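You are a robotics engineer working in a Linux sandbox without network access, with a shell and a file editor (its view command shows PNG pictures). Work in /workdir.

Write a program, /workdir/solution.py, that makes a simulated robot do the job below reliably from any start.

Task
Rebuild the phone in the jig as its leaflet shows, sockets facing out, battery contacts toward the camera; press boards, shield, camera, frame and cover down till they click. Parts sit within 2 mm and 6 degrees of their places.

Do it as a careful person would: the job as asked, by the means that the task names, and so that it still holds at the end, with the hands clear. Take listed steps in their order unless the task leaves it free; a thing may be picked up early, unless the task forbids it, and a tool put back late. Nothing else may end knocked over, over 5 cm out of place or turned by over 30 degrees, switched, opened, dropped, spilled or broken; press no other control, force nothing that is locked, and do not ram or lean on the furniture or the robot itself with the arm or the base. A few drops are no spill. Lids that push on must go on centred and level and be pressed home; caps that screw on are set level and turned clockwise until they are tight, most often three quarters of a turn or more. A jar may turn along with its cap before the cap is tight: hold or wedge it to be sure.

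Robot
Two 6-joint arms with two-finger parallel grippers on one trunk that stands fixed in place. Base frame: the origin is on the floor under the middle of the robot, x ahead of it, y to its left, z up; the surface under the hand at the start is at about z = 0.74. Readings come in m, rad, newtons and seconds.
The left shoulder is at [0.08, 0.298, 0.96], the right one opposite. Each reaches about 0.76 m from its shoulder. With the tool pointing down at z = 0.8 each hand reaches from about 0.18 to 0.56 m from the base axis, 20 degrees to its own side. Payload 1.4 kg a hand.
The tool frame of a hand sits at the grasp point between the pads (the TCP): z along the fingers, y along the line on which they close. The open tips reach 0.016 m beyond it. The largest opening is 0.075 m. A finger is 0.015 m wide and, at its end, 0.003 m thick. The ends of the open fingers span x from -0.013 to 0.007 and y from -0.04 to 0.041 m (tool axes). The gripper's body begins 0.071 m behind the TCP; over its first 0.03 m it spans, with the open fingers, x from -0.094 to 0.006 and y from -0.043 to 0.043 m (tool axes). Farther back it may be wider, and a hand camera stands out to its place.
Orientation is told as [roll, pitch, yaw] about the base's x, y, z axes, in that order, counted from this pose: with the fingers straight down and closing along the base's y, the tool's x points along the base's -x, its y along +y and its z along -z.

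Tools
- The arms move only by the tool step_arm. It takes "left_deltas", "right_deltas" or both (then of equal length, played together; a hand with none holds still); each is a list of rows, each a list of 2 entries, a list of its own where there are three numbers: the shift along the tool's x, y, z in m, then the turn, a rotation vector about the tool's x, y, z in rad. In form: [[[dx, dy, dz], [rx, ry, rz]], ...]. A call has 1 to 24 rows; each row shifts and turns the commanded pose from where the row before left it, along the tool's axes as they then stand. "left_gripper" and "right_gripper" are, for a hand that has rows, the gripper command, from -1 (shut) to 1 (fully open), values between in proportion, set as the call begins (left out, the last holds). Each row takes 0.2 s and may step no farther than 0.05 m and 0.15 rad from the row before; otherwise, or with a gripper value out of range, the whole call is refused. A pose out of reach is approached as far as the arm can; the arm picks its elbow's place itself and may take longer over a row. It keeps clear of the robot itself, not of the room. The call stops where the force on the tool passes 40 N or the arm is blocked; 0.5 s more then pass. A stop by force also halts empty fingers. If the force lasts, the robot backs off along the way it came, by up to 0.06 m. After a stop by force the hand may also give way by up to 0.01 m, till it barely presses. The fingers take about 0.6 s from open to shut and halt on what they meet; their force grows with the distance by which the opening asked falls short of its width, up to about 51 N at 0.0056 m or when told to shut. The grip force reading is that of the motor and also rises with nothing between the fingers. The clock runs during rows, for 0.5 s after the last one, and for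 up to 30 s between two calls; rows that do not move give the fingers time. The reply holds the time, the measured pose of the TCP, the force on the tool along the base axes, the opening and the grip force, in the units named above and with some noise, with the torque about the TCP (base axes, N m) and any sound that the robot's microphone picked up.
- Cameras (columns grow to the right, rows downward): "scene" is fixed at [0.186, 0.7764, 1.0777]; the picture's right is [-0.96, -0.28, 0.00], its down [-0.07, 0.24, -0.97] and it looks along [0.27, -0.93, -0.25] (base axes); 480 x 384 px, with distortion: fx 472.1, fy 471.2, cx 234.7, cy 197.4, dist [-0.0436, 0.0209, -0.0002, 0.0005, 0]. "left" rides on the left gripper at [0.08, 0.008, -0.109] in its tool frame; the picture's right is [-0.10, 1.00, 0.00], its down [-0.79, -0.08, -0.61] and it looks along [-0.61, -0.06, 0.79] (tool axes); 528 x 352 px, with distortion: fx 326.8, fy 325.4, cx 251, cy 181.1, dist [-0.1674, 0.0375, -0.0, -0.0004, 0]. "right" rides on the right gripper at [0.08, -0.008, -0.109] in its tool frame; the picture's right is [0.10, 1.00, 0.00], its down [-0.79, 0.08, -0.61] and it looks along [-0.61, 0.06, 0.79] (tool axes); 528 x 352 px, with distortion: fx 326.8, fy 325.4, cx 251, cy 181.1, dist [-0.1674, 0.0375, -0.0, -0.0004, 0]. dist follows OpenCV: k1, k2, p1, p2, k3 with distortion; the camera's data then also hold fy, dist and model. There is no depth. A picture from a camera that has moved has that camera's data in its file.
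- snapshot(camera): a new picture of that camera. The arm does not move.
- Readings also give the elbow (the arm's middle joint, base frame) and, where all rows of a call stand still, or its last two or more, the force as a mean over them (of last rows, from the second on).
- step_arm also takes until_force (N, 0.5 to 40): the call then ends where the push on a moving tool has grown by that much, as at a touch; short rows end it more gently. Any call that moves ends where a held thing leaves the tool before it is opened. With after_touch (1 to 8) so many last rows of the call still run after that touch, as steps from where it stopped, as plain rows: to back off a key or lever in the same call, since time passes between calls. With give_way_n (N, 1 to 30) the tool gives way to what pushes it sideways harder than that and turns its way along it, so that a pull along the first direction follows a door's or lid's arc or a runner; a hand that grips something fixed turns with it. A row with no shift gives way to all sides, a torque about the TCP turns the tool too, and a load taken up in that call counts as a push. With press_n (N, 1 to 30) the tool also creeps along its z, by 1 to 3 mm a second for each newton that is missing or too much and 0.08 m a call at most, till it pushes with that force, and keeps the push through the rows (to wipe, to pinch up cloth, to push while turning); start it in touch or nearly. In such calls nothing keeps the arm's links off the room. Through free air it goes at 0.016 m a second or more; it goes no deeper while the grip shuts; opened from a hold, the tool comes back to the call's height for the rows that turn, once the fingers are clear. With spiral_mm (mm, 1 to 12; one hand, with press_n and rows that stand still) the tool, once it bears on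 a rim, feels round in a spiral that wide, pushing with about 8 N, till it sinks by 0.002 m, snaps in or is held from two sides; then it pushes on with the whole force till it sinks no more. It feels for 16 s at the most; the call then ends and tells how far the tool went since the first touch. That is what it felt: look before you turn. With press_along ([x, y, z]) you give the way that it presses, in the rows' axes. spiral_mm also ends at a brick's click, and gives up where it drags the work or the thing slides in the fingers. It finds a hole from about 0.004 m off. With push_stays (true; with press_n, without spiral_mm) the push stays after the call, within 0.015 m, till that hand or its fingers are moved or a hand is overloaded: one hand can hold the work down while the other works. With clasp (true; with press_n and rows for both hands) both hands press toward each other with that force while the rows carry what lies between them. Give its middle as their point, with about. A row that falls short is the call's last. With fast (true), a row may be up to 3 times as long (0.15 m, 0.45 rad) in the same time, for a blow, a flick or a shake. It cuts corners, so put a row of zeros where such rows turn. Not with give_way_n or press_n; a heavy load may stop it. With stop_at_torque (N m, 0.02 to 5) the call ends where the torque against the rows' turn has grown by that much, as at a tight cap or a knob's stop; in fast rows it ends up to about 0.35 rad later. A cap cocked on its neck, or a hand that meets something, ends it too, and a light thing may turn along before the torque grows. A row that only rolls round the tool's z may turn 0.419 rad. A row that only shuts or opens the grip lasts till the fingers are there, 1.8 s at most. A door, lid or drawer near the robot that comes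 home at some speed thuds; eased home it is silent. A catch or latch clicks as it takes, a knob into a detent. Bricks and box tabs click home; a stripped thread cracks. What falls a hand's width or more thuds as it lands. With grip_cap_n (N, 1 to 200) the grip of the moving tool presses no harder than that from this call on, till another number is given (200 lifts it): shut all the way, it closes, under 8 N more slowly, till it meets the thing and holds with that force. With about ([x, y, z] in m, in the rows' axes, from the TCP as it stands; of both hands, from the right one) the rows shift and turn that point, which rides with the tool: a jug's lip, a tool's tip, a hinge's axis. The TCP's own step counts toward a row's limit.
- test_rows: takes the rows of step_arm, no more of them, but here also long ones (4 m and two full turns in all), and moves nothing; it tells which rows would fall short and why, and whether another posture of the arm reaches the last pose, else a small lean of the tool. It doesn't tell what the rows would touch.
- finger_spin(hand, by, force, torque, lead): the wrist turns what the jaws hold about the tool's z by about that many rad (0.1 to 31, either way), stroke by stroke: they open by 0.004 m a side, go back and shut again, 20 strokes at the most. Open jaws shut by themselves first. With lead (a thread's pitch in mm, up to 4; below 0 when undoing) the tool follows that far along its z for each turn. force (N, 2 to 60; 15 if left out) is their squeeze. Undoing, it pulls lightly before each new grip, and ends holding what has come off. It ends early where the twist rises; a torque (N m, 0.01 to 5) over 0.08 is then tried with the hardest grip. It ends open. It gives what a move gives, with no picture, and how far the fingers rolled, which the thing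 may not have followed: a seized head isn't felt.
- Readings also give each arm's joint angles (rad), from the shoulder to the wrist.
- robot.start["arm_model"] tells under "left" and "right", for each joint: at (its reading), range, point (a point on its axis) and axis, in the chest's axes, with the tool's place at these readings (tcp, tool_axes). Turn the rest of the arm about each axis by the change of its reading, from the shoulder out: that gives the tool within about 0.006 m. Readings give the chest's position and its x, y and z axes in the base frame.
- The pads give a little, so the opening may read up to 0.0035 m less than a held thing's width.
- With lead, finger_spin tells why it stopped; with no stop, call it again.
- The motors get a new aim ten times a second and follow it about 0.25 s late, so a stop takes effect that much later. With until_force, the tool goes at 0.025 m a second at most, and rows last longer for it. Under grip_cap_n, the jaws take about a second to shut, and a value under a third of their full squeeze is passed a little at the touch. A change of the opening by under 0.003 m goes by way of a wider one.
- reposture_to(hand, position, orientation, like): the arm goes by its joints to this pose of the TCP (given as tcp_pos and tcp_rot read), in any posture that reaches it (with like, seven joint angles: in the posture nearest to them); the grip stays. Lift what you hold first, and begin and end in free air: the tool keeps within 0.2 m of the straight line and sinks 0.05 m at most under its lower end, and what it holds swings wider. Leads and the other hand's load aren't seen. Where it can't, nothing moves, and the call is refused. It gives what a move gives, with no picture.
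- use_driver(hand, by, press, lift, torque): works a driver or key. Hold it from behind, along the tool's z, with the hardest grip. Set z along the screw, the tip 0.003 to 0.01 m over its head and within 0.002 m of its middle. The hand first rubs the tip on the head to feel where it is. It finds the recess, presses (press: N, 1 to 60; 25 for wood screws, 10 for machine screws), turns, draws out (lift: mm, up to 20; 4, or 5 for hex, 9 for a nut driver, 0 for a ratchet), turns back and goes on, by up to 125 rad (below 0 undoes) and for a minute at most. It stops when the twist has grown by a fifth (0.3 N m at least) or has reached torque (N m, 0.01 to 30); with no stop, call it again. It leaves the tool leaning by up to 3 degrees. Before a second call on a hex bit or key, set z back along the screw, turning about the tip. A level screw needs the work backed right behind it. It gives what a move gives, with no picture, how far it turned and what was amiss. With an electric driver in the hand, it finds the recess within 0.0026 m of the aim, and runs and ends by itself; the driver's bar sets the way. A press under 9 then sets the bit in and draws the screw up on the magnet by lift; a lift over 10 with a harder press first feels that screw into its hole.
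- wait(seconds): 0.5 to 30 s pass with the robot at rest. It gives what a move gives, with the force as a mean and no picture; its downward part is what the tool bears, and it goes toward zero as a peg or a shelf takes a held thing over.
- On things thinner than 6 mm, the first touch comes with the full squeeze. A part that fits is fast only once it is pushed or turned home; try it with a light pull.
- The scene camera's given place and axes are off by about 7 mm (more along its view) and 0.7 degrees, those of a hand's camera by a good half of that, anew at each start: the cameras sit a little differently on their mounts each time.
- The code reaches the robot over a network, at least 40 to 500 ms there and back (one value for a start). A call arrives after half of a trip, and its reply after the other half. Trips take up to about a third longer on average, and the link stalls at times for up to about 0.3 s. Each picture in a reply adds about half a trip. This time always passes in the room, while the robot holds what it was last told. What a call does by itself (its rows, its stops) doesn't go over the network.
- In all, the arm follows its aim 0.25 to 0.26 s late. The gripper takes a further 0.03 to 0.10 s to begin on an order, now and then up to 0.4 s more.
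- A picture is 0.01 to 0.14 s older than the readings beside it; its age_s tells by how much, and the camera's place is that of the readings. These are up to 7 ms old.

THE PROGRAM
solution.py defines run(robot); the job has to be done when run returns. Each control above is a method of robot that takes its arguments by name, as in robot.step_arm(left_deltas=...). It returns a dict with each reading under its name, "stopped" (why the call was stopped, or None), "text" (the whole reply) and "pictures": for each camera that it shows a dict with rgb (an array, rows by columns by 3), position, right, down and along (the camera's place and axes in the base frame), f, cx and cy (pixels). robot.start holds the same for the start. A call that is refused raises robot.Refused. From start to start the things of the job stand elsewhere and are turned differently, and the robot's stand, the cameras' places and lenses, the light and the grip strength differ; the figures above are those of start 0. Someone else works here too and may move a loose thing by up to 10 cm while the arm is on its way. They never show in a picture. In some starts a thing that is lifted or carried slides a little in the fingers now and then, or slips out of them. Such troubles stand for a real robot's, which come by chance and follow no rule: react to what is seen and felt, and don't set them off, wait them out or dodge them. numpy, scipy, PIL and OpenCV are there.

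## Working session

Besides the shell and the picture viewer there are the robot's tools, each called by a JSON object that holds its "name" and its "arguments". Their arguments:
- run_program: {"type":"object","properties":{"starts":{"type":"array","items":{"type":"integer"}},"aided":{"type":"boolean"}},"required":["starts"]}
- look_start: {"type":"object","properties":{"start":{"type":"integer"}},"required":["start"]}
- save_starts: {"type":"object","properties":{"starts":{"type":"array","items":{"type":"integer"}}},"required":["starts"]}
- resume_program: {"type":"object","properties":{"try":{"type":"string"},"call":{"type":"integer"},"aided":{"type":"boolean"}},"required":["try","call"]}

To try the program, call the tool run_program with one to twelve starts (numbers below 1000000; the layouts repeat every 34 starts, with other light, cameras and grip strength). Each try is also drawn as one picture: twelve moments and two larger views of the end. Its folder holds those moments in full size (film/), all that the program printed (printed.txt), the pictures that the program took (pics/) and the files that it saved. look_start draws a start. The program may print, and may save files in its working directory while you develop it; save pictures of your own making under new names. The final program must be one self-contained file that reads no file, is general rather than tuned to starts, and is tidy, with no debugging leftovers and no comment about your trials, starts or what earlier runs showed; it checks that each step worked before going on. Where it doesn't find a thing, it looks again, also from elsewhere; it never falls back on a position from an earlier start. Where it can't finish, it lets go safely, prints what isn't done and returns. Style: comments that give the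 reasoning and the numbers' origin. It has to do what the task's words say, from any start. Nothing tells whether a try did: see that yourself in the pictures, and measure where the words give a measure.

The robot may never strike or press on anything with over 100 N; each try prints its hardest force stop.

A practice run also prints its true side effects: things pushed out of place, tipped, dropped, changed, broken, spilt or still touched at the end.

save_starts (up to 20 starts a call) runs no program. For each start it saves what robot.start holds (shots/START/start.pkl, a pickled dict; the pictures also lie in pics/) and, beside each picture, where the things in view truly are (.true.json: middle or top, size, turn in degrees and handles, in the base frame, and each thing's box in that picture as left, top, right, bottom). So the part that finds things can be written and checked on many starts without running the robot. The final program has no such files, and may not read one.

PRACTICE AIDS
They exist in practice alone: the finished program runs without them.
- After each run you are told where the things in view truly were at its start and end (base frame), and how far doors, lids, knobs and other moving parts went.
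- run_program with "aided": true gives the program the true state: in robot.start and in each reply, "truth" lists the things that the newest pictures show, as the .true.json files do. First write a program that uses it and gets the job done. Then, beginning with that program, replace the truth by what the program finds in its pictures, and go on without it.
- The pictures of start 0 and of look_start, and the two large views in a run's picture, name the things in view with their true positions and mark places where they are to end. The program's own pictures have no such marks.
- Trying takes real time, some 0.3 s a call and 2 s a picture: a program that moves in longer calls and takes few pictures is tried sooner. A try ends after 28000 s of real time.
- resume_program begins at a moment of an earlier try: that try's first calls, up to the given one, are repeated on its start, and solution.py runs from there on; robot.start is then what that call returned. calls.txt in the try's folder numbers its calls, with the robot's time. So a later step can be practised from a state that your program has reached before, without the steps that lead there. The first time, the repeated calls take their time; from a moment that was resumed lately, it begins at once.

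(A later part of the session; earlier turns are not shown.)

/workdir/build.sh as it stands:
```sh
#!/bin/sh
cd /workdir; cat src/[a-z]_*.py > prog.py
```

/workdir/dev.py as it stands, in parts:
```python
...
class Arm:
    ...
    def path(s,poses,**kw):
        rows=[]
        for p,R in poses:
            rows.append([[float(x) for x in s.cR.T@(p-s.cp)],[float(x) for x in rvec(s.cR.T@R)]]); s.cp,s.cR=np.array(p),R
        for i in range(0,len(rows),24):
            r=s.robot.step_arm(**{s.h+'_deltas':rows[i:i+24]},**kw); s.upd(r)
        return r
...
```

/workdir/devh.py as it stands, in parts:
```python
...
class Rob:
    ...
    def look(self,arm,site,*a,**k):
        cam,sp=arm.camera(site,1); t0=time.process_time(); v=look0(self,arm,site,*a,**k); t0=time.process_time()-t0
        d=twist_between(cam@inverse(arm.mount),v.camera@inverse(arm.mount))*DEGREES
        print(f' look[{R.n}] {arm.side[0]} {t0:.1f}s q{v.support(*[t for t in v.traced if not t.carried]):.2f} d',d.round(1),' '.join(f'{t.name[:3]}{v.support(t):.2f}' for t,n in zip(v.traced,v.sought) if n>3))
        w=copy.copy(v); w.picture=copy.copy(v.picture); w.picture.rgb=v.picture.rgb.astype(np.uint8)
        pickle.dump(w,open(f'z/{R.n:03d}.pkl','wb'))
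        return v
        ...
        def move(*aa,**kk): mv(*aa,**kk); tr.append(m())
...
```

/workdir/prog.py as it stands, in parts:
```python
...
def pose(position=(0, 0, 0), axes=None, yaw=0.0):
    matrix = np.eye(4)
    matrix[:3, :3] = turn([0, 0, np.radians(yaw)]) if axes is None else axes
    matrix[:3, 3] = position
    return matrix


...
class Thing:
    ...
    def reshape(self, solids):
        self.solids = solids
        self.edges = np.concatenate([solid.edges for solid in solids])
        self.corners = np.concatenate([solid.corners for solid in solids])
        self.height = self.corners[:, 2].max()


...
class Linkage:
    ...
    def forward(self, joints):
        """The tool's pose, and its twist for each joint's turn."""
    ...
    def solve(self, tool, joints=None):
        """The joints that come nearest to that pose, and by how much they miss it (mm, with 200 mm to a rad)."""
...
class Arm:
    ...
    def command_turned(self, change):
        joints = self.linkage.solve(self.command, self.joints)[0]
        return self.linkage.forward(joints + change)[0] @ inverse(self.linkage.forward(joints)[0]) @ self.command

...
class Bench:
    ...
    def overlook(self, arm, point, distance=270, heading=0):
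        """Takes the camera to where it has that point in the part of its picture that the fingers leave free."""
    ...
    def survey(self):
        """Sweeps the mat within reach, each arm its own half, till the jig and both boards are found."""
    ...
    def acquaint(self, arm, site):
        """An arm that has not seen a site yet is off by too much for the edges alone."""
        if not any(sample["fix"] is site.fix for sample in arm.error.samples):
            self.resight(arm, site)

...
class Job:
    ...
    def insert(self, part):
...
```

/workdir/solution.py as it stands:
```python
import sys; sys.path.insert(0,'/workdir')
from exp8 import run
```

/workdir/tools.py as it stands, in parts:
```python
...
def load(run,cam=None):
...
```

```bash
cd /workdir; awk '/===== buzzer/,/===== frame/' runs/025_start41/printed.txt | grep -v '^$' | cut -c1-200
```

```text
===== buzzer
.ck 158 t=172.5 real=236
pick[158] buzzer right 0 35
 sight[161] right white board True (array([530., 121., 740.]), -86.1)
 look[163] r 0.2s q0.77 d [-2.5  6.  -0.4  0.3  0.4 -0. ] whi0.75 buz0.77 ear0.88 por0.78 fin0.65
  creep[165] True (-2.4 1.4 8.3) (1.4 -1.3 -1.6) rot [-0.3 -0.2  0.1]
 look[166] r 0.2s q0.68 d [ 1.   1.2 -0.7 -0.1  0.2  0.2] whi0.64 buz0.61 ear0.89 por0.67 spe0.78 fin0.64
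  creep[176] True (0.2 -0.4 4.6) (0.6 -1.1 -0.5) (-0.9 1.7 0.1) (0.9 -0.3 -1.9) (1.0 -0.5 -1.8) (0.3 0.6 -1.1) (-1.0 -0.2 -1.2) (1.2 0.4 -0.9) (0.6 0.2 -0.8) (0.9 0.5 -0.7) (0.1 0.0 -0.4) rot [-0.5 -0
 look[177] r 0.2s q0.67 d [ 1.2 -1.9 -1.1 -0.1  0.  -0.1] whi0.62 buz0.66 ear0.89 por0.64 spe0.80 fin0.62
  creep[181] True (2.2 0.9 -1.4) (2.4 -0.3 -2.0) (1.3 0.5 -1.1) (0.6 -0.3 -0.9) (-0.1 0.0 -0.4) rot [-0.5 -0.2 -0.2]
 look[182] r 0.2s q0.66 d [ 1.3 -1.6 -0.6 -0.1  0.1 -0.2] whi0.62 buz0.62 ear0.86 por0.65 spe0.79 fin0.64
  creep[187] True (1.2 0.8 -0.7) (1.1 0.7 -0.7) (0.7 0.3 -0.8) (0.2 0.1 -0.5) (0.2 0.1 -0.5) (0.1 -0.0 -0.4) rot [-0.6 -0.3 -0.2]
 look[188] r 0.2s q0.66 d [ 0.7 -0.7 -0.2 -0.   0.  -0.1] whi0.61 buz0.61 ear0.90 por0.64 spe0.78 fin0.65
 look[190] r 0.2s q0.68 d [ 0.4 -0.6 -0.3 -0.  -0.  -0. ] whi0.62 buz0.66 ear0.90 por0.65 spe0.81 fin0.67
picked[191] tip [ 0.  -0.4  1.7] rot [ 0.1 -0.2 -0.2] 9.9
.ck 191 t=208.8 real=274
 sight[193] right jig True (array([540., -14., 764.]), -89.1)
 look[195] r 0.2s q0.51 d [ 1.4  1.1 -1.9  0.2  0.3  0.2] jig0.35 cha0.54 fin0.79 buz0.78
.look[195]  edge [-4.5 -1.6 33.6  4.3 -0.2  0.5] F [ 4.   2.5 -1.4] tips [ 0.1 -1.1  1.6] 9.9
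  creep[199] True (-1.5 2.4 13.5) (-0.4 2.5 10.1) (-0.0 1.4 7.0) (1.0 -0.0 1.6) rot [0.4 0.3 0.1]
 look[200] r 0.2s q0.56 d [ 1.4  0.2  1.2  0.  -0.   0. ] jig0.60 cha0.56 fin0.83 buz0.67
.look[200]  edge [ 0.8  2.5 11.2  6.1  0.2  0.1] F [-2.2 -0.6  2.4] tips [ 0.  -1.1  1.6] 9.9
  creep[204] True (0.8 1.3 8.3) (1.3 -0.2 1.7) (1.2 0.4 -0.3) (0.8 0.5 -0.6) (0.4 -0.2 -0.6) rot [-0.4  0.1  0.1]
 look[205] r 0.3s q0.55 d [ 0.5 -0.8 -0.4 -0.1 -0.1 -0. ] jig0.64 cha0.54 fin0.80 buz0.61
.look[205]  edge [ 1.3  1.7  2.1  5.5 -0.1 -0. ] F [0.7 0.3 1. ] tips [ 0.  -1.1  1.6] 9.9
  creep[207] True (1.3 0.4 -0.9) (0.9 0.3 -0.9) (0.0 -0.2 -0.8) rot [-0.4  0.1 -0. ]
 look[208] r 0.2s q0.55 d [ 0.6 -1.3 -0.3 -0.  -0.  -0.1] jig0.62 cha0.54 fin0.81 buz0.61
.look[208]  edge [ 1.2  1.6  2.1  5.4 -0.  -0.1] F [ 0.5  0.5 -0.1] tips [ 0.1 -1.1  1.6] 9.9
  creep[220] False (1.2 0.3 -1.0) (0.7 0.0 -1.3) (0.1 1.2 -0.8) (-0.2 0.5 -1.6) (-1.0 -0.0 -1.1) (-0.2 0.2 -1.4) (0.4 -0.4 -2.1) (0.3 -0.5 -1.6) (0.8 -0.2 -1.6) (0.3 -0.3 -1.1) (0.3 -0.5 -1.3) (0.3 -0
 look[221] r 0.2s q0.54 d [ 0.2 -1.6 -0.8 -0.1  0.  -0.1] jig0.60 cha0.53 fin0.74 buz0.62
.look[221]  edge [ 0.7  0.9  1.5  5.4 -0.2  0.1] F [ 2.7  1.7 -0.7] tips [ 0.  -1.1  1.6] 9.9
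  creep[226] True (0.7 -0.4 -1.6) (0.7 -0.5 -1.4) (1.0 -0.9 -1.0) (1.3 -0.7 -1.1) (1.2 -1.2 -1.1) (0.2 0.2 -0.4) rot [-0.3 -0.2 -0.2]
 look[227] r 0.2s q0.53 d [ 0.1 -0.9 -0.5 -0.   0.1 -0. ] jig0.62 cha0.52 fin0.82 buz0.63
.look[227]  edge [ 0.1  1.5  2.4  5.6 -0.2  0. ] F [ 1.5  1.2 -2.1] tips [ 0.  -1.1  1.6] 9.9
hover[227]  edge [ 0.1  1.5  2.4  5.6 -0.2  0. ] F [ 1.5  1.2 -2.1] tips [ 0.  -1.1  1.6] 9.9
.push[232] [0.  0.  1.5] edge [-0.4  0.9  1.1  5.5 -0.2  0.1] F [ 0.8 -0.6  0.1] tips [ 0.  -1.1  1.6] 9.9
 look[233] r 0.3s q0.55 d [ 0.3 -0.9  0.8  0.  -0.1 -0.2] jig0.69 cha0.53 fin0.80 buz0.64
.look[233]  edge [-0.4  1.3  2.2  5.6 -0.2  0.1] F [ 0.8 -0.6  0.1] tips [ 0.  -1.1  1.6] 9.9
.push[234] [ 0.  -1.2  1.5] edge [-0.8 -0.4  1.2  5.4 -0.2  0.2] F [ 2.2  0.9 -0.3] tips [ 0.  -1.1  1.6] 9.9
 look[235] r 0.3s q0.55 d [ 0.4 -1.1 -0.  -0.1  0.  -0.1] jig0.66 cha0.54 fin0.74 buz0.62
.look[235]  edge [-0.1  0.3  1.2  5.3 -0.3  0.1] F [ 2.2  0.9 -0.3] tips [ 0.  -1.2  1.6] 9.9
.push[236] [ 0.  -2.5  1.5] edge [-0.4 -0.2  0.4  5.2 -0.2  0.1] F [ 0.7 -1.7  0.8] tips [ 0.  -1.2  1.6] 9.9
 look[237] r 0.2s q0.55 d [ 0.6 -0.8  0.8 -0.1 -0.1 -0.2] jig0.69 cha0.54 fin0.75 buz0.63
.look[237]  edge [-0.1  0.3  1.2  5.3 -0.3 -0. ] F [ 0.7 -1.7  0.8] tips [ 0.1 -1.2  1.6] 9.9
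rubbed[237]  edge [-0.1  0.3  1.2  5.3 -0.3 -0. ] F [ 0.7 -1.7  0.8] tips [ 0.1 -1.2  1.6] 9.9
 look[243] r 2.7s q0.59 d [-10.1  -3.   -9.1  -0.5   1.   -0.2] jig0.31 cha0.65 buz0.67 fin0.82
 look[245] r 0.3s q0.71 d [ 7.3 -0.4  6.3  0.2  0.1 -0.5] jig0.74 cha0.70 buz0.61 fin0.68
INSPECT[245] buzzer [-0.1  0.5  0.1 -0.1  0.4 -0.8] sd [0.2 0.3 0.3 0.9 0.9 7.6] False
   TRUTH[245] buzzer xy [-0.1 -0.5] yaw -6.0 tilt 7 [0.767, 0.774] chassis [0.523, -0.002, 0.767] -90.0
===== earphone socket
.ck 245 t=264.5 real=356
pick[245] earphone socket left 0 30
 look[248] l 0.2s q0.74 d [ 0.7  1.1  1.3 -0.1 -0.1  0.2] whi0.68 ear0.86 por0.83 spe0.80 fin0.74
  creep[251] True (1.7 7.3 10.9) (1.4 2.0 1.5) (0.3 0.7 -0.2) rot [-0.1  0.4  0.2]
 look[252] l 0.2s q0.66 d [ 0.3  0.2  0.5 -0.1  0.   0. ] whi0.62 ear0.71 por0.57 spe0.87 fin0.83
  creep[254] True (0.1 1.1 7.4) (-0.3 -0.4 3.0) (-0.5 -0.4 -0.4) rot [-0.5  0.3  0.3]
 look[255] l 0.2s q0.64 d [-0.2 -0.4  0.1  0.   0.   0. ] whi0.60 ear0.70 por0.55 spe0.89 fin0.84
 look[257] l 0.1s q0.65 d [ 0.1  0.   0.2 -0.  -0.   0.1] whi0.61 ear0.56 por0.57 spe0.89 fin0.75
picked[258] tip [-0.1 -1.1  1.8] rot [-0.1  0.2  0.6] 8.0
.ck 258 t=282.0 real=377
 look[260] l 0.2s q0.58 d [-0.4 -0.2  0.3  0.1  0.  -0.1] jig0.60 cha0.57 fin0.74 ear0.57
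.look[260]  edge [ 0.3  2.8 50.4  6.1 -0.2 -0.7] F [-5.3  4.1  0.1] tips [-0.1 -2.   1.8] 8.0
  creep[262] True (0.6 1.6 10.9) (-0.2 -0.2 1.4) rot [-0.4  0.1  0.1]
 look[263] l 0.2s q0.55 d [ 0.1 -0.  -0.1 -0.  -0.1  0. ] jig0.24 cha0.58 fin0.78 ear0.58
.look[263]  edge [-0.1  1.3  9.5  5.6  0.1  0. ] F [-0.5  0.5  0.5] tips [-0.1 -2.   1.9] 8.0
  creep[265] True (-0.2 0.0 6.5) (0.1 -0.8 1.2) (0.2 -0.8 0.2) rot [-0.7  0.1  0.2]
 look[266] l 0.2s q0.55 d [ 0.1  0.   0.2 -0.  -0.   0. ] jig0.24 cha0.58 fin0.76 ear0.32
.look[266]  edge [0.3 0.6 3.5 5.3 0.1 0.2] F [-0.7  0.9  1.5] tips [-0.1 -2.   1.9] 8.0
hover[266]  edge [0.3 0.6 3.5 5.3 0.1 0.2] F [-0.7  0.9  1.5] tips [-0.1 -2.   1.9] 8.0
.push[273] [0.  0.  1.5] edge [ 1.1  2.6 -0.9  5.8  0.   0.3] F [-0.3  1.   4.2] tips [-0.1 -2.   1.9] 8.0
 look[274] l 0.3s q0.52 d [-0.2 -0.1  0.8 -0.  -0.2  0. ] jig0.23 cha0.54 fin0.74 ear0.37
.look[274]  edge [ 0.4  2.2 -0.2  6.   0.   0.6] F [-0.3  1.   4.2] tips [-0.1 -2.   1.8] 8.0
.push[275] [ 0.  -1.2  1.5] edge [ 0.7  1.7 -0.5  6.   0.   0.5] F [-1.3  1.8  5.2] tips [-0.1 -2.   1.8] 8.0
 look[276] l 0.2s q0.51 d [ 0.3  0.1  0.7  0.1 -0.1  0.1] jig0.25 cha0.54 fin0.74 ear0.36
.look[276]  edge [ 0.4  2.  -0.1  6.1  0.1  0.6] F [-1.3  1.8  5.2] tips [-0.1 -2.1  1.8] 8.0
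.push[277] [ 0.  -2.5  1.5] edge [ 0.9  1.6 -0.3  6.   0.2  0.5] F [1.7 0.4 4.6] tips [-0.1 -2.1  1.8] 8.0
 look[278] l 0.3s q0.53 d [ 0.2  0.4  0.6  0.1 -0.2  0.1] jig0.25 cha0.55 fin0.72 ear0.37
.look[278]  edge [ 0.4  1.9 -0.1  6.2  0.3  0.5] F [1.7 0.4 4.6] tips [-0.1 -2.1  1.8] 8.0
rubbed[278]  edge [ 0.4  1.9 -0.1  6.2  0.3  0.5] F [1.7 0.4 4.6] tips [-0.1 -2.1  1.8] 8.0
 look[284] l 0.3s q0.55 d [-0.3 -0.9 -0.   0.   0.1 -0.1] jig0.54 cha0.56 ear0.42 fin0.70
 look[286] l 0.2s q0.65 d [-0.3 -0.3  0.7  0.   0.2 -0.1] jig0.62 cha0.66 ear0.43 fin0.85
INSPECT[286] earphone socket [ 0.4  0.   0.5 -1.7 -3.1 -1.1] sd [0.3 0.3 0.3 1.2 2.5 2. ] False
   TRUTH[286] earphone socket xy [ 0.6 -0.4] yaw -11.0 tilt 13 [0.767, 0.774] chassis [0.523, -0.002, 0.767] -90.0
===== port board
.ck 286 t=310.8 real=425
pick[286] port board left 0 20
 look[288] l 0.3s q0.66 d [ 0.7 -2.1  0.2 -0.   0.1 -0.2] whi0.63 por0.60 spe0.87 fin0.75
  creep[291] True (2.6 5.2 16.6) (-1.3 -0.7 2.9) (-1.3 -1.7 0.1) rot [-0.1  0.1  0.3]
 look[292] l 0.2s q0.66 d [ 0.9 -0.2  1.4  0.1 -0.1  0. ] whi0.63 por0.55 spe0.89 fin0.75
  creep[295] True (-1.4 -0.8 8.6) (-0.5 1.8 2.8) (0.5 1.4 1.5) (-0.8 0.7 -0.4) rot [ 0.3 -0.1  0.3]
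 look[296] l 0.1s q0.63 d [-0.  -0.4  0.4  0.  -0.1  0. ] whi0.60 por0.53 spe0.90 fin0.73
 look[298] l 0.2s q0.64 d [ 0.3  0.1 -0.2  0.   0.1  0.1] whi0.60 por0.54 spe0.90 fin0.73
picked[299] tip [-0.1  0.5  1.3] rot [ 0.5 -0.4  0.6] 8.3
.ck 299 t=326.6 real=443
 look[301] l 0.3s q0.59 d [-0.2  0.4  0.9 -0.  -0.1  0. ] jig0.53 cha0.63 fin0.72 por0.35
.look[301]  edge [ 0.1  0.3 48.9  5.2 -0.6 -0.3] F [-4.7  3.5 -0.7] tips [ 0.4 -0.7  1.3] 8.3
  creep[304] True (2.8 2.7 11.2) (-0.7 0.8 2.2) (-0.7 0.0 0.1) rot [-0.4  0.5  0.4]
 look[305] l 0.2s q0.56 d [ 0.6  0.5  0.8  0.1 -0.   0. ] jig0.55 cha0.58 fin0.67 por0.42
.look[305]  edge [-1.1  1.6  9.1  5.6  0.6  0.6] F [-2.8  3.4  1.3] tips [ 0.4 -0.5  1.4] 8.3
   [315] t=340.8  ['heard: snap']
  creep[317] False (-1.4 0.6 6.3) (-2.5 -0.1 0.7) (-1.4 -0.8 0.1) (-0.3 -0.7 -0.9) (-0.4 -0.3 -1.4) (-0.2 1.5 -1.4) (0.9 0.7 -1.5) (1.1 0.6 -1.2) (0.7 0.4 -1.3) (0.9 0.3 -1.1) (-0.3 -1.2 -1.8) (-0.7 -
 look[318] l 0.2s q0.50 d [-0.1 -0.8 -1.6 -0.   0.1 -0. ] jig0.51 cha0.49 fin0.66 por0.44
.look[318]  edge [ 0.   0.  -0.1  4.5  0.3 -0.2] F [-1.8  1.7 -1.8] tips [ 0.5 -0.7  1.3] 8.3
  creep[327] True (0.0 -1.3 -3.1) (-0.3 -1.3 -2.1) (-0.4 -1.5 -2.4) (-0.1 -2.5 -1.5) (-1.4 -1.7 -1.9) (-1.2 -1.6 -1.7) (-0.2 -0.7 -1.2) (-0.3 -0.6 -1.1) (0.3 -0.9 -0.8) (-0.1 0.1 0.0) rot [-0.4  0.2  
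 look[328] l 0.3s q0.36 d [-0.2 -0.6 -1.5  0.1  0.  -0.1] jig0.48 cha0.19 fin0.63 por0.34
.look[328]  edge [-0.   1.4  3.   4.7  0.2  0.1] F [ 0.4  0.6 -1.8] tips [ 0.5 -0.7  1.3] 8.3
hover[328]  edge [-0.   1.4  3.   4.7  0.2  0.1] F [ 0.4  0.6 -1.8] tips [ 0.5 -0.7  1.3] 8.3
.push[329] [0.  0.  1.5] edge [-1.4 -1.1  2.   4.3  0.5 -0.1] F [-0.7  1.4 -0.8] tips [ 0.5 -0.7  1.3] 8.3
rubbed[329]  edge [-1.4 -1.1  2.   4.3  0.5 -0.1] F [-0.7  1.4 -0.8] tips [ 0.5 -0.7  1.3] 8.3
 look[334] l 0.4s q0.59 d [ 0.5  0.1  0.8  0.1 -0.1 -0. ] jig0.58 cha0.59 por0.60 fin0.83
 look[336] l 0.3s q0.61 d [ 0.8 -0.1  0.2 -0.  -0.  -0.1] jig0.52 cha0.67 por0.59 fin0.69
INSPECT[336] port board [-0.   0.9  0.1  6.9  0.6  1.1] sd [0.2 0.2 0.4 1.3 1.  0.6] True
   TRUTH[336] port board xy [-0.5 -0. ] yaw 0.0 tilt 1 [0.769, 0.774] chassis [0.521, -0.002, 0.768] -90.0
===== speaker
.ck 336 t=360.3 real=502
pick[336] speaker left 0 20
 look[338] l 0.2s q0.64 d [ 0.6  0.6  0.5 -0.   0.1 -0. ] whi0.60 spe0.90 fin0.84
  creep[341] True (3.1 5.3 20.1) (-0.6 -1.1 3.1) (-0.4 -0.1 0.9) rot [ 0.2 -0.2  0.2]
 look[342] l 0.2s q0.63 d [ 0.  -0.2  0.8 -0.1 -0.2  0. ] whi0.60 spe0.82 fin0.79
  creep[348] True (-0.1 -0.1 8.8) (0.7 1.0 2.8) (-1.5 -1.7 -2.1) (-1.9 -1.3 -2.0) (-1.6 -1.4 -1.9) (-1.9 -1.4 -1.9) (-0.7 0.0 -0.5) rot [ 0.6 -0.1 -0. ]
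 look[349] l 0.2s q0.58 d [ 0.1  0.8 -0.4  0.1  0.   0. ] whi0.57 spe0.64 fin0.72
  creep[350] True (-1.4 0.1 -1.0) (-0.5 0.8 -0.4) rot [ 0.7 -0.1 -0.1]
 look[351] l 0.2s q0.57 d [ 0.1  0.7 -0.1 -0.   0.   0.1] whi0.56 spe0.65 fin0.72
 look[353] l 0.2s q0.55 d [-0.1  0.3 -0.1 -0.  -0.   0. ] whi0.57 spe0.47 fin0.81
picked[354] tip [0.  1.2 1.7] rot [ 1.8 -0.3 -0.2] 16.1
.ck 354 t=378.1 real=525
 look[356] l 0.3s q0.54 d [ 0.  -0.1  0.1 -0.  -0.2  0. ] jig0.42 cha0.58 fin0.80 spe0.44
.look[356]  edge [ 0.   1.9 50.7  5.9 -0.7 -0.4] F [-3.   3.4  0.8] tips [ 0.1 -0.   1.7] 16.1
  creep[359] True (1.6 2.3 8.9) (0.8 0.4 3.0) (0.2 0.2 0.8) rot [-0.1  0.5  0.2]
 look[360] l 0.2s q0.53 d [ 0.3  0.2  0.1  0.  -0.1  0. ] jig0.54 cha0.53 fin0.76 spe0.39
.look[360]  edge [0.4 1.5 9.3 5.9 0.5 0.6] F [-0.5  0.3  1. ] tips [ 0.  -0.   1.7] 16.1
  creep[364] True (0.1 0.4 6.2) (-1.2 -1.5 -1.0) (-1.4 -1.4 -0.9) (-0.2 0.6 -1.0) (0.3 0.2 -0.9) rot [-0.3  0.7  0.6]
 look[365] l 0.3s q0.50 d [-0.1  0.3  0.2  0.  -0.   0. ] jig0.51 cha0.49 fin0.78 spe0.42
.look[365]  edge [0.3 1.2 2.3 5.8 0.7 0.7] F [0.  1.1 1.5] tips [ 0.  -0.1  1.7] 16.1
hover[365]  edge [0.3 1.2 2.3 5.8 0.7 0.7] F [0.  1.1 1.5] tips [ 0.  -0.1  1.7] 16.1
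.push[369] [0.  0.  1.5] edge [0.9 1.6 0.6 5.9 0.6 0.7] F [-2.5  1.8  3.3] tips [ 0.  -0.1  1.7] 16.1
 look[370] l 0.3s q0.50 d [ 0.4  0.3  0.6  0.  -0.1  0. ] jig0.51 cha0.48 fin0.76 spe0.37
.look[370]  edge [0.2 1.6 1.1 6.  0.5 0.4] F [-2.5  1.8  3.3] tips [ 0.  -0.1  1.7] 16.1
.push[371] [ 0.  -1.2  1.5] edge [0.8 0.9 1.1 5.9 0.4 0.1] F [ 1.1 -0.2  3.3] tips [ 0.  -0.1  1.7] 16.1
 look[372] l 0.3s q0.50 d [ 0.7  0.7  0.2  0.1 -0.1  0.1] jig0.51 cha0.49 fin0.76 spe0.33
.look[372]  edge [0.2 1.5 1.2 6.1 0.4 0.2] F [ 1.1 -0.2  3.3] tips [ 0.  -0.1  1.7] 16.1
.push[373] [ 0.  -2.5  1.5] edge [ 0.8  0.9  1.   5.9  0.4 -0. ] F [ 2.  -0.8  4.3] tips [ 0.  -0.1  1.7] 16.1
 look[374] l 0.3s q0.49 d [ 0.5  0.7  0.2  0.  -0.   0.1] jig0.50 cha0.48 fin0.76 spe0.33
.look[374]  edge [0.2 1.4 1.1 6.  0.4 0. ] F [ 2.  -0.8  4.3] tips [-0.  -0.2  1.7] 16.1
rubbed[374]  edge [0.2 1.4 1.1 6.  0.4 0. ] F [ 2.  -0.8  4.3] tips [-0.  -0.2  1.7] 16.1
 look[380] l 0.4s q0.59 d [-0.5  0.4 -1.7  0.1  0.1 -0.1] jig0.52 cha0.61 spe0.79 fin0.79
 look[382] l 0.3s q0.57 d [ 0.7  0.2 -0.9 -0.1 -0.   0.1] jig0.41 cha0.62 spe0.85 fin0.64
INSPECT[382] speaker [-0.1  1.4  0.9  5.8  0.2 -1.3] sd [0.2 0.2 0.3 1.  1.1 0.9] False
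   TRUTH[382] speaker xy [-0.1  1. ] yaw -1.0 tilt 8 [0.769, 0.776] chassis [0.521, -0.002, 0.768] -90.0
NUDGE[382]
 look[384] l 0.2s q0.61 d [ 0.7  1.4 -1.1  0.1  0.2  0.1] jig0.58 cha0.60 spe0.83 fin0.78
 look[386] l 0.2s q0.59 d [0.2 0.2 0.4 0.1 0.  0. ] jig0.57 cha0.56 spe0.83 fin0.81
  creep[390] True (1.7 -0.9 13.0) (1.0 -0.1 8.2) (1.9 -1.8 8.2) (0.7 -1.4 1.8) (0.1 -0.7 0.6) rot [-0.3 -0.3  0.3]
 look[391] l 0.3s q0.57 d [ 0.7 -0.1  1.1  0.  -0.1  0.1] jig0.57 cha0.53 spe0.83 fin0.76
  creep[393] True (0.8 -0.8 5.3) (0.2 1.9 0.2) (-0.6 0.5 -0.2) rot [0.1 0.  0.5]
 look[394] l 0.2s q0.58 d [-0.   0.1  0.   0.  -0.  -0. ] jig0.58 cha0.55 spe0.78 fin0.77
  creep[399] True (-0.9 0.5 1.5) (-1.5 1.0 -0.7) (0.9 -0.5 -0.4) (0.6 -1.0 -0.1) (-1.1 0.4 -1.3) (-0.3 0.4 -0.2) rot [0.3 0.1 0. ]
.push[400] [-0.  -0.   2.5] [-3.1  3.6  1.2]
.push[401] [-0.  -1.5  2.5] [1.9 0.1 3.3]
.push[402] [-0.1 -2.5  3. ] [-2.2  3.   3.6]
.push[403] [-0.1 -3.   3.5] [-0.1  1.9  4.8]
.push[404] [-0. -0.  3.] [-3.6  2.5  4. ]
 look[408] l 0.3s q0.59 d [ 0.  -0.1 -0.5 -0.  -0.  -0.1] jig0.56 cha0.59 spe0.83 fin0.77
 look[410] l 0.3s q0.59 d [-0.4  0.2 -0.9 -0.   0.  -0.1] jig0.49 cha0.62 spe0.85 fin0.66
INSPECT[410] speaker [-0.2 -0.2 -0.  -1.5  1.   0.2] sd [0.2 0.2 0.3 0.8 1.  1. ] False
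   TRUTH[410] speaker xy [-0.1 -0. ] yaw 0.0 tilt 0 [0.767, 0.772] chassis [0.523, -0.002, 0.767] -90.0
===== frame
```

```bash
cd /workdir; ls runs/025_start41 | head -50; sed -n 160,175p runs/025_start41/calls.txt | cut -c1-300; ls runs/025_start41/pics | head -5; ls runs/025_start41/pics | wc -l; cat runs/025_start41/pics/$(ls runs/025_start41/pics | grep json | head -30 | tail -1) | head -c 1500
```

```text
calls.txt
ck_116.pkl
ck_129.pkl
ck_158.pkl
ck_191.pkl
ck_21.pkl
ck_245.pkl
ck_258.pkl
ck_286.pkl
ck_299.pkl
ck_336.pkl
ck_354.pkl
ck_410.pkl
ck_448.pkl
ck_494.pkl
ck_507.pkl
ck_540.pkl
ck_590.pkl
ck_6.pkl
ck_602.pkl
ck_61.pkl
ck_643.pkl
ck_74.pkl
film
film.png
pics
printed.txt
solution.py
z
160 182.3 s step_arm
161 182.4 s snapshot
162 186.6 s step_arm
163 186.7 s snapshot
164 188.7 s step_arm
165 189.7 s step_arm
166 189.7 s snapshot
167 190.8 s step_arm
168 191.6 s step_arm
169 192.4 s step_arm
170 193.2 s step_arm
171 194.0 s step_arm
172 194.8 s step_arm
173 195.6 s step_arm
174 196.3 s step_arm
175 197.1 s step_arm
000_left.json
000_left.png
000_right.json
000_right.png
000_scene.json
324
{"position": [0.3792, 0.1327, 0.8242], "right": [-0.0033, 0.9995, 0.0304], "down": [0.2627, -0.0284, 0.9644], "along": [0.9649, 0.0112, -0.2625], "f": 326.8, "cx": 251.0, "cy": 181.1, "fy": 325.4, "dist": [-0.1674, 0.0375, -0.0, -0.0004, 0], "model": "radial", "age_s": 0.113}
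```

```bash
cd /workdir; cat > u8.py <<'E'
from devh import *
n,start,J=pickle.load(open('runs/025_start41/ck_643.pkl','rb'))
for arm in J.bench.arms:
    S_=arm.error.samples; E=np.array(arm.error.errors).reshape(-1,6); rows=[]
    for i in range(1,len(S_)):
        a,b=S_[i-1],S_[i]
        dq=b['joints']-a['joints']
        if a['fix'] is b['fix'] and np.abs(dq).max()<0.12:
            tool,jac=arm.linkage.forward(b['joints'])
            de=E[i]-E[i-1]
            rad=tool[:2,3]-arm.linkage.points[0][:2]; r=np.linalg.norm(rad); rad/=r; tan=np.array([-rad[1],rad[0]])
            dx=jac@dq
            rows.append([i,b['pushing'],dx[:2]@tan,dq[0]*r,de[:2]@tan,dx[:2]@rad,de[:2]@rad,dx[2],de[2],*(np.degrees(de[3:]))])
    rows=np.array(rows); print(arm.side,'i push | dtan dq1*r etan | drad erad | dz ez | rot'); print(rows.round(1))
E
python3 u8.py
```

```text
left i push | dtan dq1*r etan | drad erad | dz ez | rot
[[  3.    0.   -2.6   2.7  -0.3   6.5   0.6 -43.2   0.1  -0.    0.    0. ]
 [  4.    0.   -1.2   1.1   0.3  -2.9  -0.3  -7.7  -0.1   0.    0.1   0. ]
 [  5.    0.    0.7  -1.1  -0.7   0.5  -0.1   0.2   0.1   0.   -0.   -0. ]
 [  7.    0.   -0.2   1.2   0.4  -4.8  -0.3 -39.5   1.    0.    0.1  -0.3]
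 [  8.    0.   -2.1   2.3   0.7   0.6  -0.   -7.2  -0.7   0.1   0.    0.1]
 [  9.    0.    0.1   0.   -0.3  -0.2  -0.2   1.3  -0.9  -0.1   0.2   0. ]
 [ 10.    0.    0.4   0.    0.1   0.4   0.2   1.9  -0.3  -0.1  -0.    0. ]
 [ 15.    0.    0.2  -1.1  -0.3  -0.8   0.7  -8.6   0.4  -0.   -0.1  -0.1]
 [ 16.    0.   -1.3   1.1   0.2   0.    0.1  -0.    0.   -0.   -0.   -0. ]
 [ 18.    0.    0.9   1.1   1.1   0.2   0.3 -35.1   0.9   0.    0.   -0. ]
 [ 19.    0.   -2.    1.7  -0.5   0.4  -0.6  -5.8  -0.6   0.   -0.    0.1]
 [ 20.    0.    0.7  -0.6  -0.8   0.2  -0.1   2.5   0.4  -0.1   0.   -0.1]
 [ 21.    1.   -0.1   0.    0.1  -0.6   0.3  -3.5   0.5   0.   -0.1   0.1]
 [ 22.    1.    1.3  -1.1  -0.8   0.5  -0.    1.1  -0.5  -0.    0.   -0.1]
 [ 27.    0.   -2.6   0.    0.6  -1.9   0.1  -8.6   0.1   0.1  -0.   -0.1]
 [ 28.    0.   -0.1   0.5   0.4  -0.8  -0.   -0.5  -0.1  -0.1  -0.    0.1]
 [ 30.    0.   -1.5   4.1   0.2  -3.1   0.3 -43.5  -0.1  -0.    0.2   0. ]
 [ 31.    0.   -1.    1.2  -0.2   1.1  -0.3  -4.7  -0.1   0.   -0.    0. ]
 [ 32.    1.    0.2   0.    0.4  -1.2   0.5  -4.1   0.5   0.1  -0.1  -0.1]
 [ 37.    0.   -0.3  -0.5  -0.4  -1.7  -0.1  -7.9   0.1   0.1   0.    0. ]
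 [ 38.    0.   -0.1   0.5   0.1  -0.    0.1   0.    0.1  -0.1  -0.    0.1]
 [ 40.    0.   -0.5   1.2   0.5  -2.9   0.3 -40.1  -0.1  -0.1   0.    0.1]
 [ 41.    0.   -0.7   0.6   0.1  -0.5   0.1  -6.6   0.2  -0.   -0.   -0. ]
 [ 42.    1.    0.6   0.   -0.1   1.8  -0.1  -4.    0.6   0.   -0.2   0. ]
 [ 43.    1.   -1.5   1.2   0.3   0.    0.2  -0.1   0.4   0.1  -0.    0.1]
 [ 44.    1.   -0.8   1.2   0.4  -0.4  -0.1  -1.1   0.2   0.1  -0.1   0. ]
 [ 49.    0.    0.   -0.4  -0.1   1.3  -0.1  -8.8   0.1   0.   -0.1   0. ]
 [ 50.    0.   -0.4   0.4   0.4   0.7   0.1   0.1  -0.4   0.    0.1   0. ]
 [ 52.    0.    0.5   1.5   1.   -1.8   0.2 -41.6   1.1   0.1   0.    0.1]
 [ 53.    0.   -0.6  -1.5  -0.7   0.1   0.3  -6.9  -1.7  -0.1   0.1  -0.1]
 [ 58.    0.    1.5  -0.9   0.8   0.2  -0.3  -8.9  -0.4   0.1   0.1   0.1]
 [ 59.    0.   -0.9   0.9   0.5   0.4  -0.2   0.3  -0.   -0.    0.    0.1]
 [ 60.    0.    0.    0.   -0.1   0.   -0.1   0.   -0.1  -0.   -0.    0. ]
 [ 62.    0.   -1.5   4.7   0.8  -2.4   0.4 -41.3   0.5   0.1   0.1   0. ]
 [ 63.    0.   -0.    0.    0.1   0.6  -0.2  -6.5   0.1   0.    0.    0. ]
 [ 64.    1.   -0.8   1.    0.4  -0.    0.3  -2.2   0.6   0.   -0.    0. ]
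 [ 65.    1.   -0.7   0.    0.8  -0.1   0.1  -0.1   0.    0.1  -0.1   0.1]
 [ 66.    1.   -1.4   1.    0.5  -0.2  -0.1  -0.1   0.1   0.    0.    0. ]
 [ 70.    0.   -2.2   3.7   0.2   3.4   0.  -18.3  -0.1   0.1   0.    0. ]
 [ 71.    0.   -0.3   0.5   0.3  -0.9   0.7 -12.4   1.3  -0.   -0.1   0.1]
 [ 72.    0.    0.    0.   -0.2  -2.2  -0.2  -5.6  -0.    0.    0.   -0.1]]
right i push | dtan dq1*r etan | drad erad | dz ez | rot
[[  4.    0.   -0.2   1.2  -2.3   0.6  -0.5  -4.9  -1.   -0.1  -0.   -0.1]
 [  5.    0.    3.1   2.4  -1.6   0.7  -0.1   1.   -0.4  -0.    0.   -0.2]
 [  6.    0.    0.6   0.6  -0.1   0.    0.1   0.    0.1   0.   -0.   -0. ]
 [  7.    0.    0.    0.    0.1   0.   -0.1   0.   -0.   -0.   -0.    0. ]
 [ 11.    0.    0.4   0.   -0.9  -1.   -0.2  -9.2  -0.4  -0.1  -0.2  -0. ]
 [ 12.    0.    0.7   0.6  -1.2   0.1  -0.2   0.   -0.2  -0.    0.   -0.1]
 [ 13.    0.    2.1   2.3  -0.9   0.1  -0.6   0.7  -0.6  -0.1   0.   -0.1]
 [ 14.    0.    0.4   1.2  -0.1   0.4  -0.1   0.4  -0.2   0.    0.1   0. ]
 [ 15.    1.    0.7   0.6  -0.3   0.3   0.1  -0.7   1.2   0.   -0.1  -0.2]
 [ 16.    1.    1.7   1.2  -0.6  -1.4  -0.   -1.6  -0.   -0.1   0.   -0. ]
 [ 17.    1.    0.    0.   -0.4   0.    0.2   0.    0.8  -0.   -0.1  -0.1]
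 [ 22.    0.   -0.4  -3.2   2.5  -0.8  -0.1  -8.3  -1.   -0.1   0.1   0.2]
 [ 23.    0.   -3.   -2.2  -1.   -2.1   0.1   0.   -0.5   0.   -0.   -0.1]
 [ 24.    0.    0.9   0.9  -1.   -0.6  -0.5   1.1  -0.1  -0.    0.   -0.1]
 [ 25.    0.    1.9   0.9  -0.1   0.7   0.1   0.1   0.1  -0.   -0.1   0. ]
 [ 26.    0.    0.    0.   -0.3   0.    0.2   0.   -0.1  -0.    0.1  -0.1]
 [ 28.    0.    6.    4.2  -1.3  -8.2  -0.3 -44.5   0.5  -0.2  -0.3  -0. ]
 [ 29.    0.    1.2   1.1   0.2   1.6   0.3  -5.6  -0.1  -0.    0.    0. ]
 [ 30.    0.   -0.6   0.    0.3  -0.1  -0.1   0.2  -0.3  -0.   -0.1   0. ]
 [ 31.    1.    0.3   0.    0.6   0.4   0.1  -1.6   0.3  -0.1  -0.2   0. ]
 [ 32.    1.   -3.6  -2.7   2.3  -2.4   0.2  -1.6   0.2   0.   -0.1   0.2]
 [ 33.    1.    5.4   3.7  -3.6   1.1  -0.1  -0.7  -0.6  -0.    0.3  -0.2]
 [ 34.    1.   -2.2  -2.1   1.5  -1.2   0.3  -0.7   0.7   0.   -0.3   0.1]
 [ 35.    1.    2.5   2.1  -2.2   0.   -0.1   0.   -0.2  -0.   -0.1  -0.2]
 [ 36.    1.    0.3   0.   -0.1  -0.9   0.6  -1.5   0.9   0.   -0.2  -0. ]
 [ 41.    0.    0.3   1.5  -0.9  -1.2   0.   -7.8  -0.   -0.   -0.1  -0.1]
 [ 42.    0.   -0.7  -0.7   0.5  -0.4  -0.   -0.7   0.1  -0.   -0.    0. ]
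 [ 44.    0.    2.3   3.8  -1.    2.7   0.  -33.7  -0.2  -0.1   0.1  -0. ]
 [ 45.    0.    1.3   1.6   0.3  -2.   -0.3  -8.2  -1.2  -0.    0.    0.1]
 [ 46.    0.   -0.9  -0.5   0.8   0.2   0.    2.2  -0.5  -0.    0.1   0. ]
 [ 47.    1.    0.2   0.5  -0.6   0.6   0.4  -2.3   1.1   0.1  -0.   -0. ]
 [ 48.    1.   -4.5  -2.7   2.2  -4.6  -0.   -0.9   0.3  -0.   -0.    0.2]
 [ 49.    0.    2.2   1.1  -0.7  -2.2  -1.1  28.4  -1.   -0.   -0.2  -0.1]
 [ 50.    0.    1.9   1.1  -0.6   6.    0.9 -17.7   0.7  -0.    0.1   0. ]
 [ 51.    0.   -1.6  -1.1   0.3  -0.1   0.6  -7.1   0.1   0.    0.1   0. ]
 [ 52.    0.    0.4   1.6  -1.1  -1.   -0.7  -0.4  -1.2  -0.    0.   -0.1]
 [ 53.    0.    0.2   0.   -0.3   0.3   0.1   0.8  -0.   -0.   -0.   -0.1]
 [ 54.    1.    1.1   1.1  -0.   -0.2   0.1  -3.9   1.1   0.1  -0.1  -0. ]
 [ 55.    1.    1.5   0.   -1.1  -3.2   0.3  -1.2   0.2  -0.1  -0.    0. ]
 [ 56.    1.    1.9   1.1  -0.5  -0.2  -0.2  -0.5   0.   -0.2  -0.   -0.1]
 [ 61.    0.    1.6   2.   -1.7  -0.7  -0.5  -9.8  -0.2  -0.    0.1  -0.1]
 [ 62.    0.   -0.8  -1.2   1.2  -0.    0.4  -0.    0.5   0.   -0.1   0. ]
 [ 64.    0.    6.1   4.8  -0.8  -1.    0.1 -34.8   0.5  -0.1  -0.1  -0. ]
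 [ 65.    1.    2.7   1.6  -0.8   0.4  -0.1 -13.3  -0.1  -0.4  -0.1  -0. ]
 [ 66.    1.   -0.5   0.    0.1  -1.3   0.7  -2.6   0.4   0.   -0.   -0.1]
 [ 67.    1.   -1.2  -0.5   1.1  -1.6   1.9  -0.5  -0.2   0.1  -0.    0.1]
 [ 68.    1.   -2.9  -2.1   2.1  -0.6   0.1  -0.1   0.2   0.1   0.1   0.1]
 [ 69.    1.   -1.1  -1.1   0.6  -0.9   0.1  -0.6   0.4   0.1  -0.1   0.1]
 [ 70.    1.    0.    0.    0.    0.   -0.    0.    0.    0.    0.    0. ]
 [ 71.    1.    0.    0.    0.    0.   -0.    0.    0.    0.   -0.    0. ]]
```

```bash
cd /workdir; cat > exp9.py <<'E'
import sys; sys.path.insert(0,'/workdir')
from devh import *
def run(robot):
    R=Rob(robot); J=Job(R); b=J.bench; b.survey(); log=[]
    site=b.jig
    for arm in b.arms:
        b.acquaint(arm,site)
        if not b.overlook(arm,site.base.pose[:3,3],150): continue
        def rec(tag):
            v=b.look(arm,site); q=arm.linkage.solve(arm.tool,arm.joints)[0]; qc=arm.linkage.solve(arm.command,arm.joints)[0]
            log.append(dict(side=arm.side,tag=tag,q=q,qc=qc,tool=arm.tool,cam=v.camera,mount=arm.mount,jac=arm.linkage.forward(q)[1],F=arm.force,site=site.base.pose[:3,3]))
        rec('0')
        for j,steps in ((0,[8,3,-3,-3,-3,-3,-3,3,3,3,3,-20,20]),(4,[40,-80]),(5,[60,-120]),(3,[40,-80])):
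            for s in steps:
                d=np.zeros(6); d[j]=s/1000
                arm.move([arm.command_turned(d)]); rec(f'{j}:{s}')
    pickle.dump(log,open('log.pkl','wb'))
    print('\n'*3000)
E
./build.sh; printf "import sys; sys.path.insert(0,'/workdir')\nfrom exp9 import run\n" > solution.py
```

```text
(no output)
```

{"name": "run_program", "arguments": {"starts": [42,43], "aided": true}}

```text
start 42: the program ran to its end; ended at 92 s after 90 calls; force stops 0; side effects: none; picture: runs/028_start42/film.png
truly, at the start (base frame, m): blue earphone socket middle [0.479, 0.155, 0.756], turned -75.0 degrees; round gold buzzer motor middle [0.503, 0.062, 0.756], turned -75.0 degrees; black ringer speaker middle [0.454, 0.068, 0.756], turned -75.0 degrees; slim black battery middle [0.463, -0.228, 0.757], turned -5.0 degrees; teal logic board middle [0.534, 0.158, 0.756], turned -75.0 degrees; silver shield cover middle [0.57, 0.085, 0.753], turned -75.0 degrees; square camera module middle [0.491, 0.108, 0.758], turned -75.0 degrees; green port board middle [0.438, 0.129, 0.756], turned -75.0 degrees; white middle frame middle [0.569, -0.192, 0.755], turned -95.0 degrees; red back cover middle [0.559, -0.283, 0.755], turned -95.0 degrees; white key mat middle [0.484, 0.488, 0.778], turned -90.0 degrees; cracked display middle [0.453, 0.353, 0.756], turned -90.0 degrees; orange front cover middle [0.508, 0.488, 0.776], turned -90.0 degrees; black spares board middle [0.453, 0.353, 0.747], turned -90.0 degrees; new display middle [0.532, 0.488, 0.776], turned -90.0 degrees; beige parts board middle [0.508, 0.648, 0.747], turned -90.0 degrees
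truly, at the end (base frame, m): round gold buzzer motor middle [0.503, 0.062, 0.756], turned -75.0 degrees; black ringer speaker middle [0.454, 0.068, 0.756], turned -75.0 degrees; slim black battery middle [0.463, -0.228, 0.757], turned -5.0 degrees; teal logic board middle [0.534, 0.158, 0.756], turned -75.0 degrees; silver shield cover middle [0.57, 0.085, 0.753], turned -75.0 degrees; square camera module middle [0.491, 0.108, 0.758], turned -75.0 degrees; green port board middle [0.438, 0.129, 0.756], turned -75.0 degrees; white middle frame middle [0.569, -0.192, 0.755], turned -95.0 degrees; red back cover middle [0.559, -0.283, 0.755], turned -95.0 degrees; stripped grey chassis middle [0.523, -0.052, 0.767], turned -90.0 degrees; white parts board middle [0.507, 0.104, 0.747], turned -75.0 degrees; grey parts board middle [0.538, -0.235, 0.749], turned -95.0 degrees; cracked display middle [0.453, 0.353, 0.756], turned -90.0 degrees; black spares board middle [0.453, 0.353, 0.747], turned -90.0 degrees; phone rebuild leaflet middle [0.812, -0.076, 0.873], turned -91.0 degrees; white key mat middle [0.484, 0.488, 0.778], turned -90.0 degrees

start 43: the program ran to its end; ended at 115 s after 90 calls; force stops 0; side effects: none; picture: runs/028_start43/film.png
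truly, at the start (base frame, m): blue earphone socket middle [0.536, 0.137, 0.756], turned -104.0 degrees; round gold buzzer motor middle [0.512, 0.044, 0.756], turned -104.0 degrees; black ringer speaker middle [0.472, 0.072, 0.756], turned -104.0 degrees; slim black battery middle [0.431, -0.288, 0.757], turned 3.0 degrees; teal logic board middle [0.585, 0.114, 0.756], turned -104.0 degrees; silver shield cover middle [0.582, 0.032, 0.753], turned -104.0 degrees; square camera module middle [0.524, 0.09, 0.758], turned -104.0 degrees; green port board middle [0.488, 0.134, 0.756], turned -104.0 degrees; white middle frame middle [0.532, -0.237, 0.755], turned -87.0 degrees; red back cover middle [0.534, -0.329, 0.755], turned -87.0 degrees; stripped grey chassis middle [0.523, -0.102, 0.767], turned -90.0 degrees; cracked display middle [0.453, 0.303, 0.756], turned -90.0 degrees; black spares board middle [0.453, 0.303, 0.747], turned -90.0 degrees; white parts board middle [0.536, 0.079, 0.747], turned -104.0 degrees; grey parts board middle [0.507, -0.284, 0.749], turned -87.0 degrees; red scrap tray middle [0.578, 0.288, 0.75], turned -90.0 degrees
truly, at the end (base frame, m): blue earphone socket middle [0.536, 0.137, 0.756], turned -104.0 degrees; round gold buzzer motor middle [0.512, 0.044, 0.756], turned -104.0 degrees; black ringer speaker middle [0.472, 0.072, 0.756], turned -104.0 degrees; slim black battery middle [0.431, -0.288, 0.757], turned 3.0 degrees; teal logic board middle [0.585, 0.114, 0.756], turned -104.0 degrees; silver shield cover middle [0.582, 0.032, 0.753], turned -104.0 degrees; square camera module middle [0.524, 0.09, 0.758], turned -104.0 degrees; white middle frame middle [0.532, -0.237, 0.755], turned -87.0 degrees; red back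 cover middle [0.534, -0.329, 0.755], turned -87.0 degrees; stripped grey chassis middle [0.523, -0.102, 0.767], turned -90.0 degrees; white parts board middle [0.536, 0.079, 0.747], turned -104.0 degrees; grey parts board middle [0.507, -0.284, 0.749], turned -87.0 degrees; phone rebuild leaflet middle [0.814, -0.178, 0.873], turned -87.0 degrees; red scrap tray middle [0.578, 0.288, 0.75], turned -90.0 degrees
```

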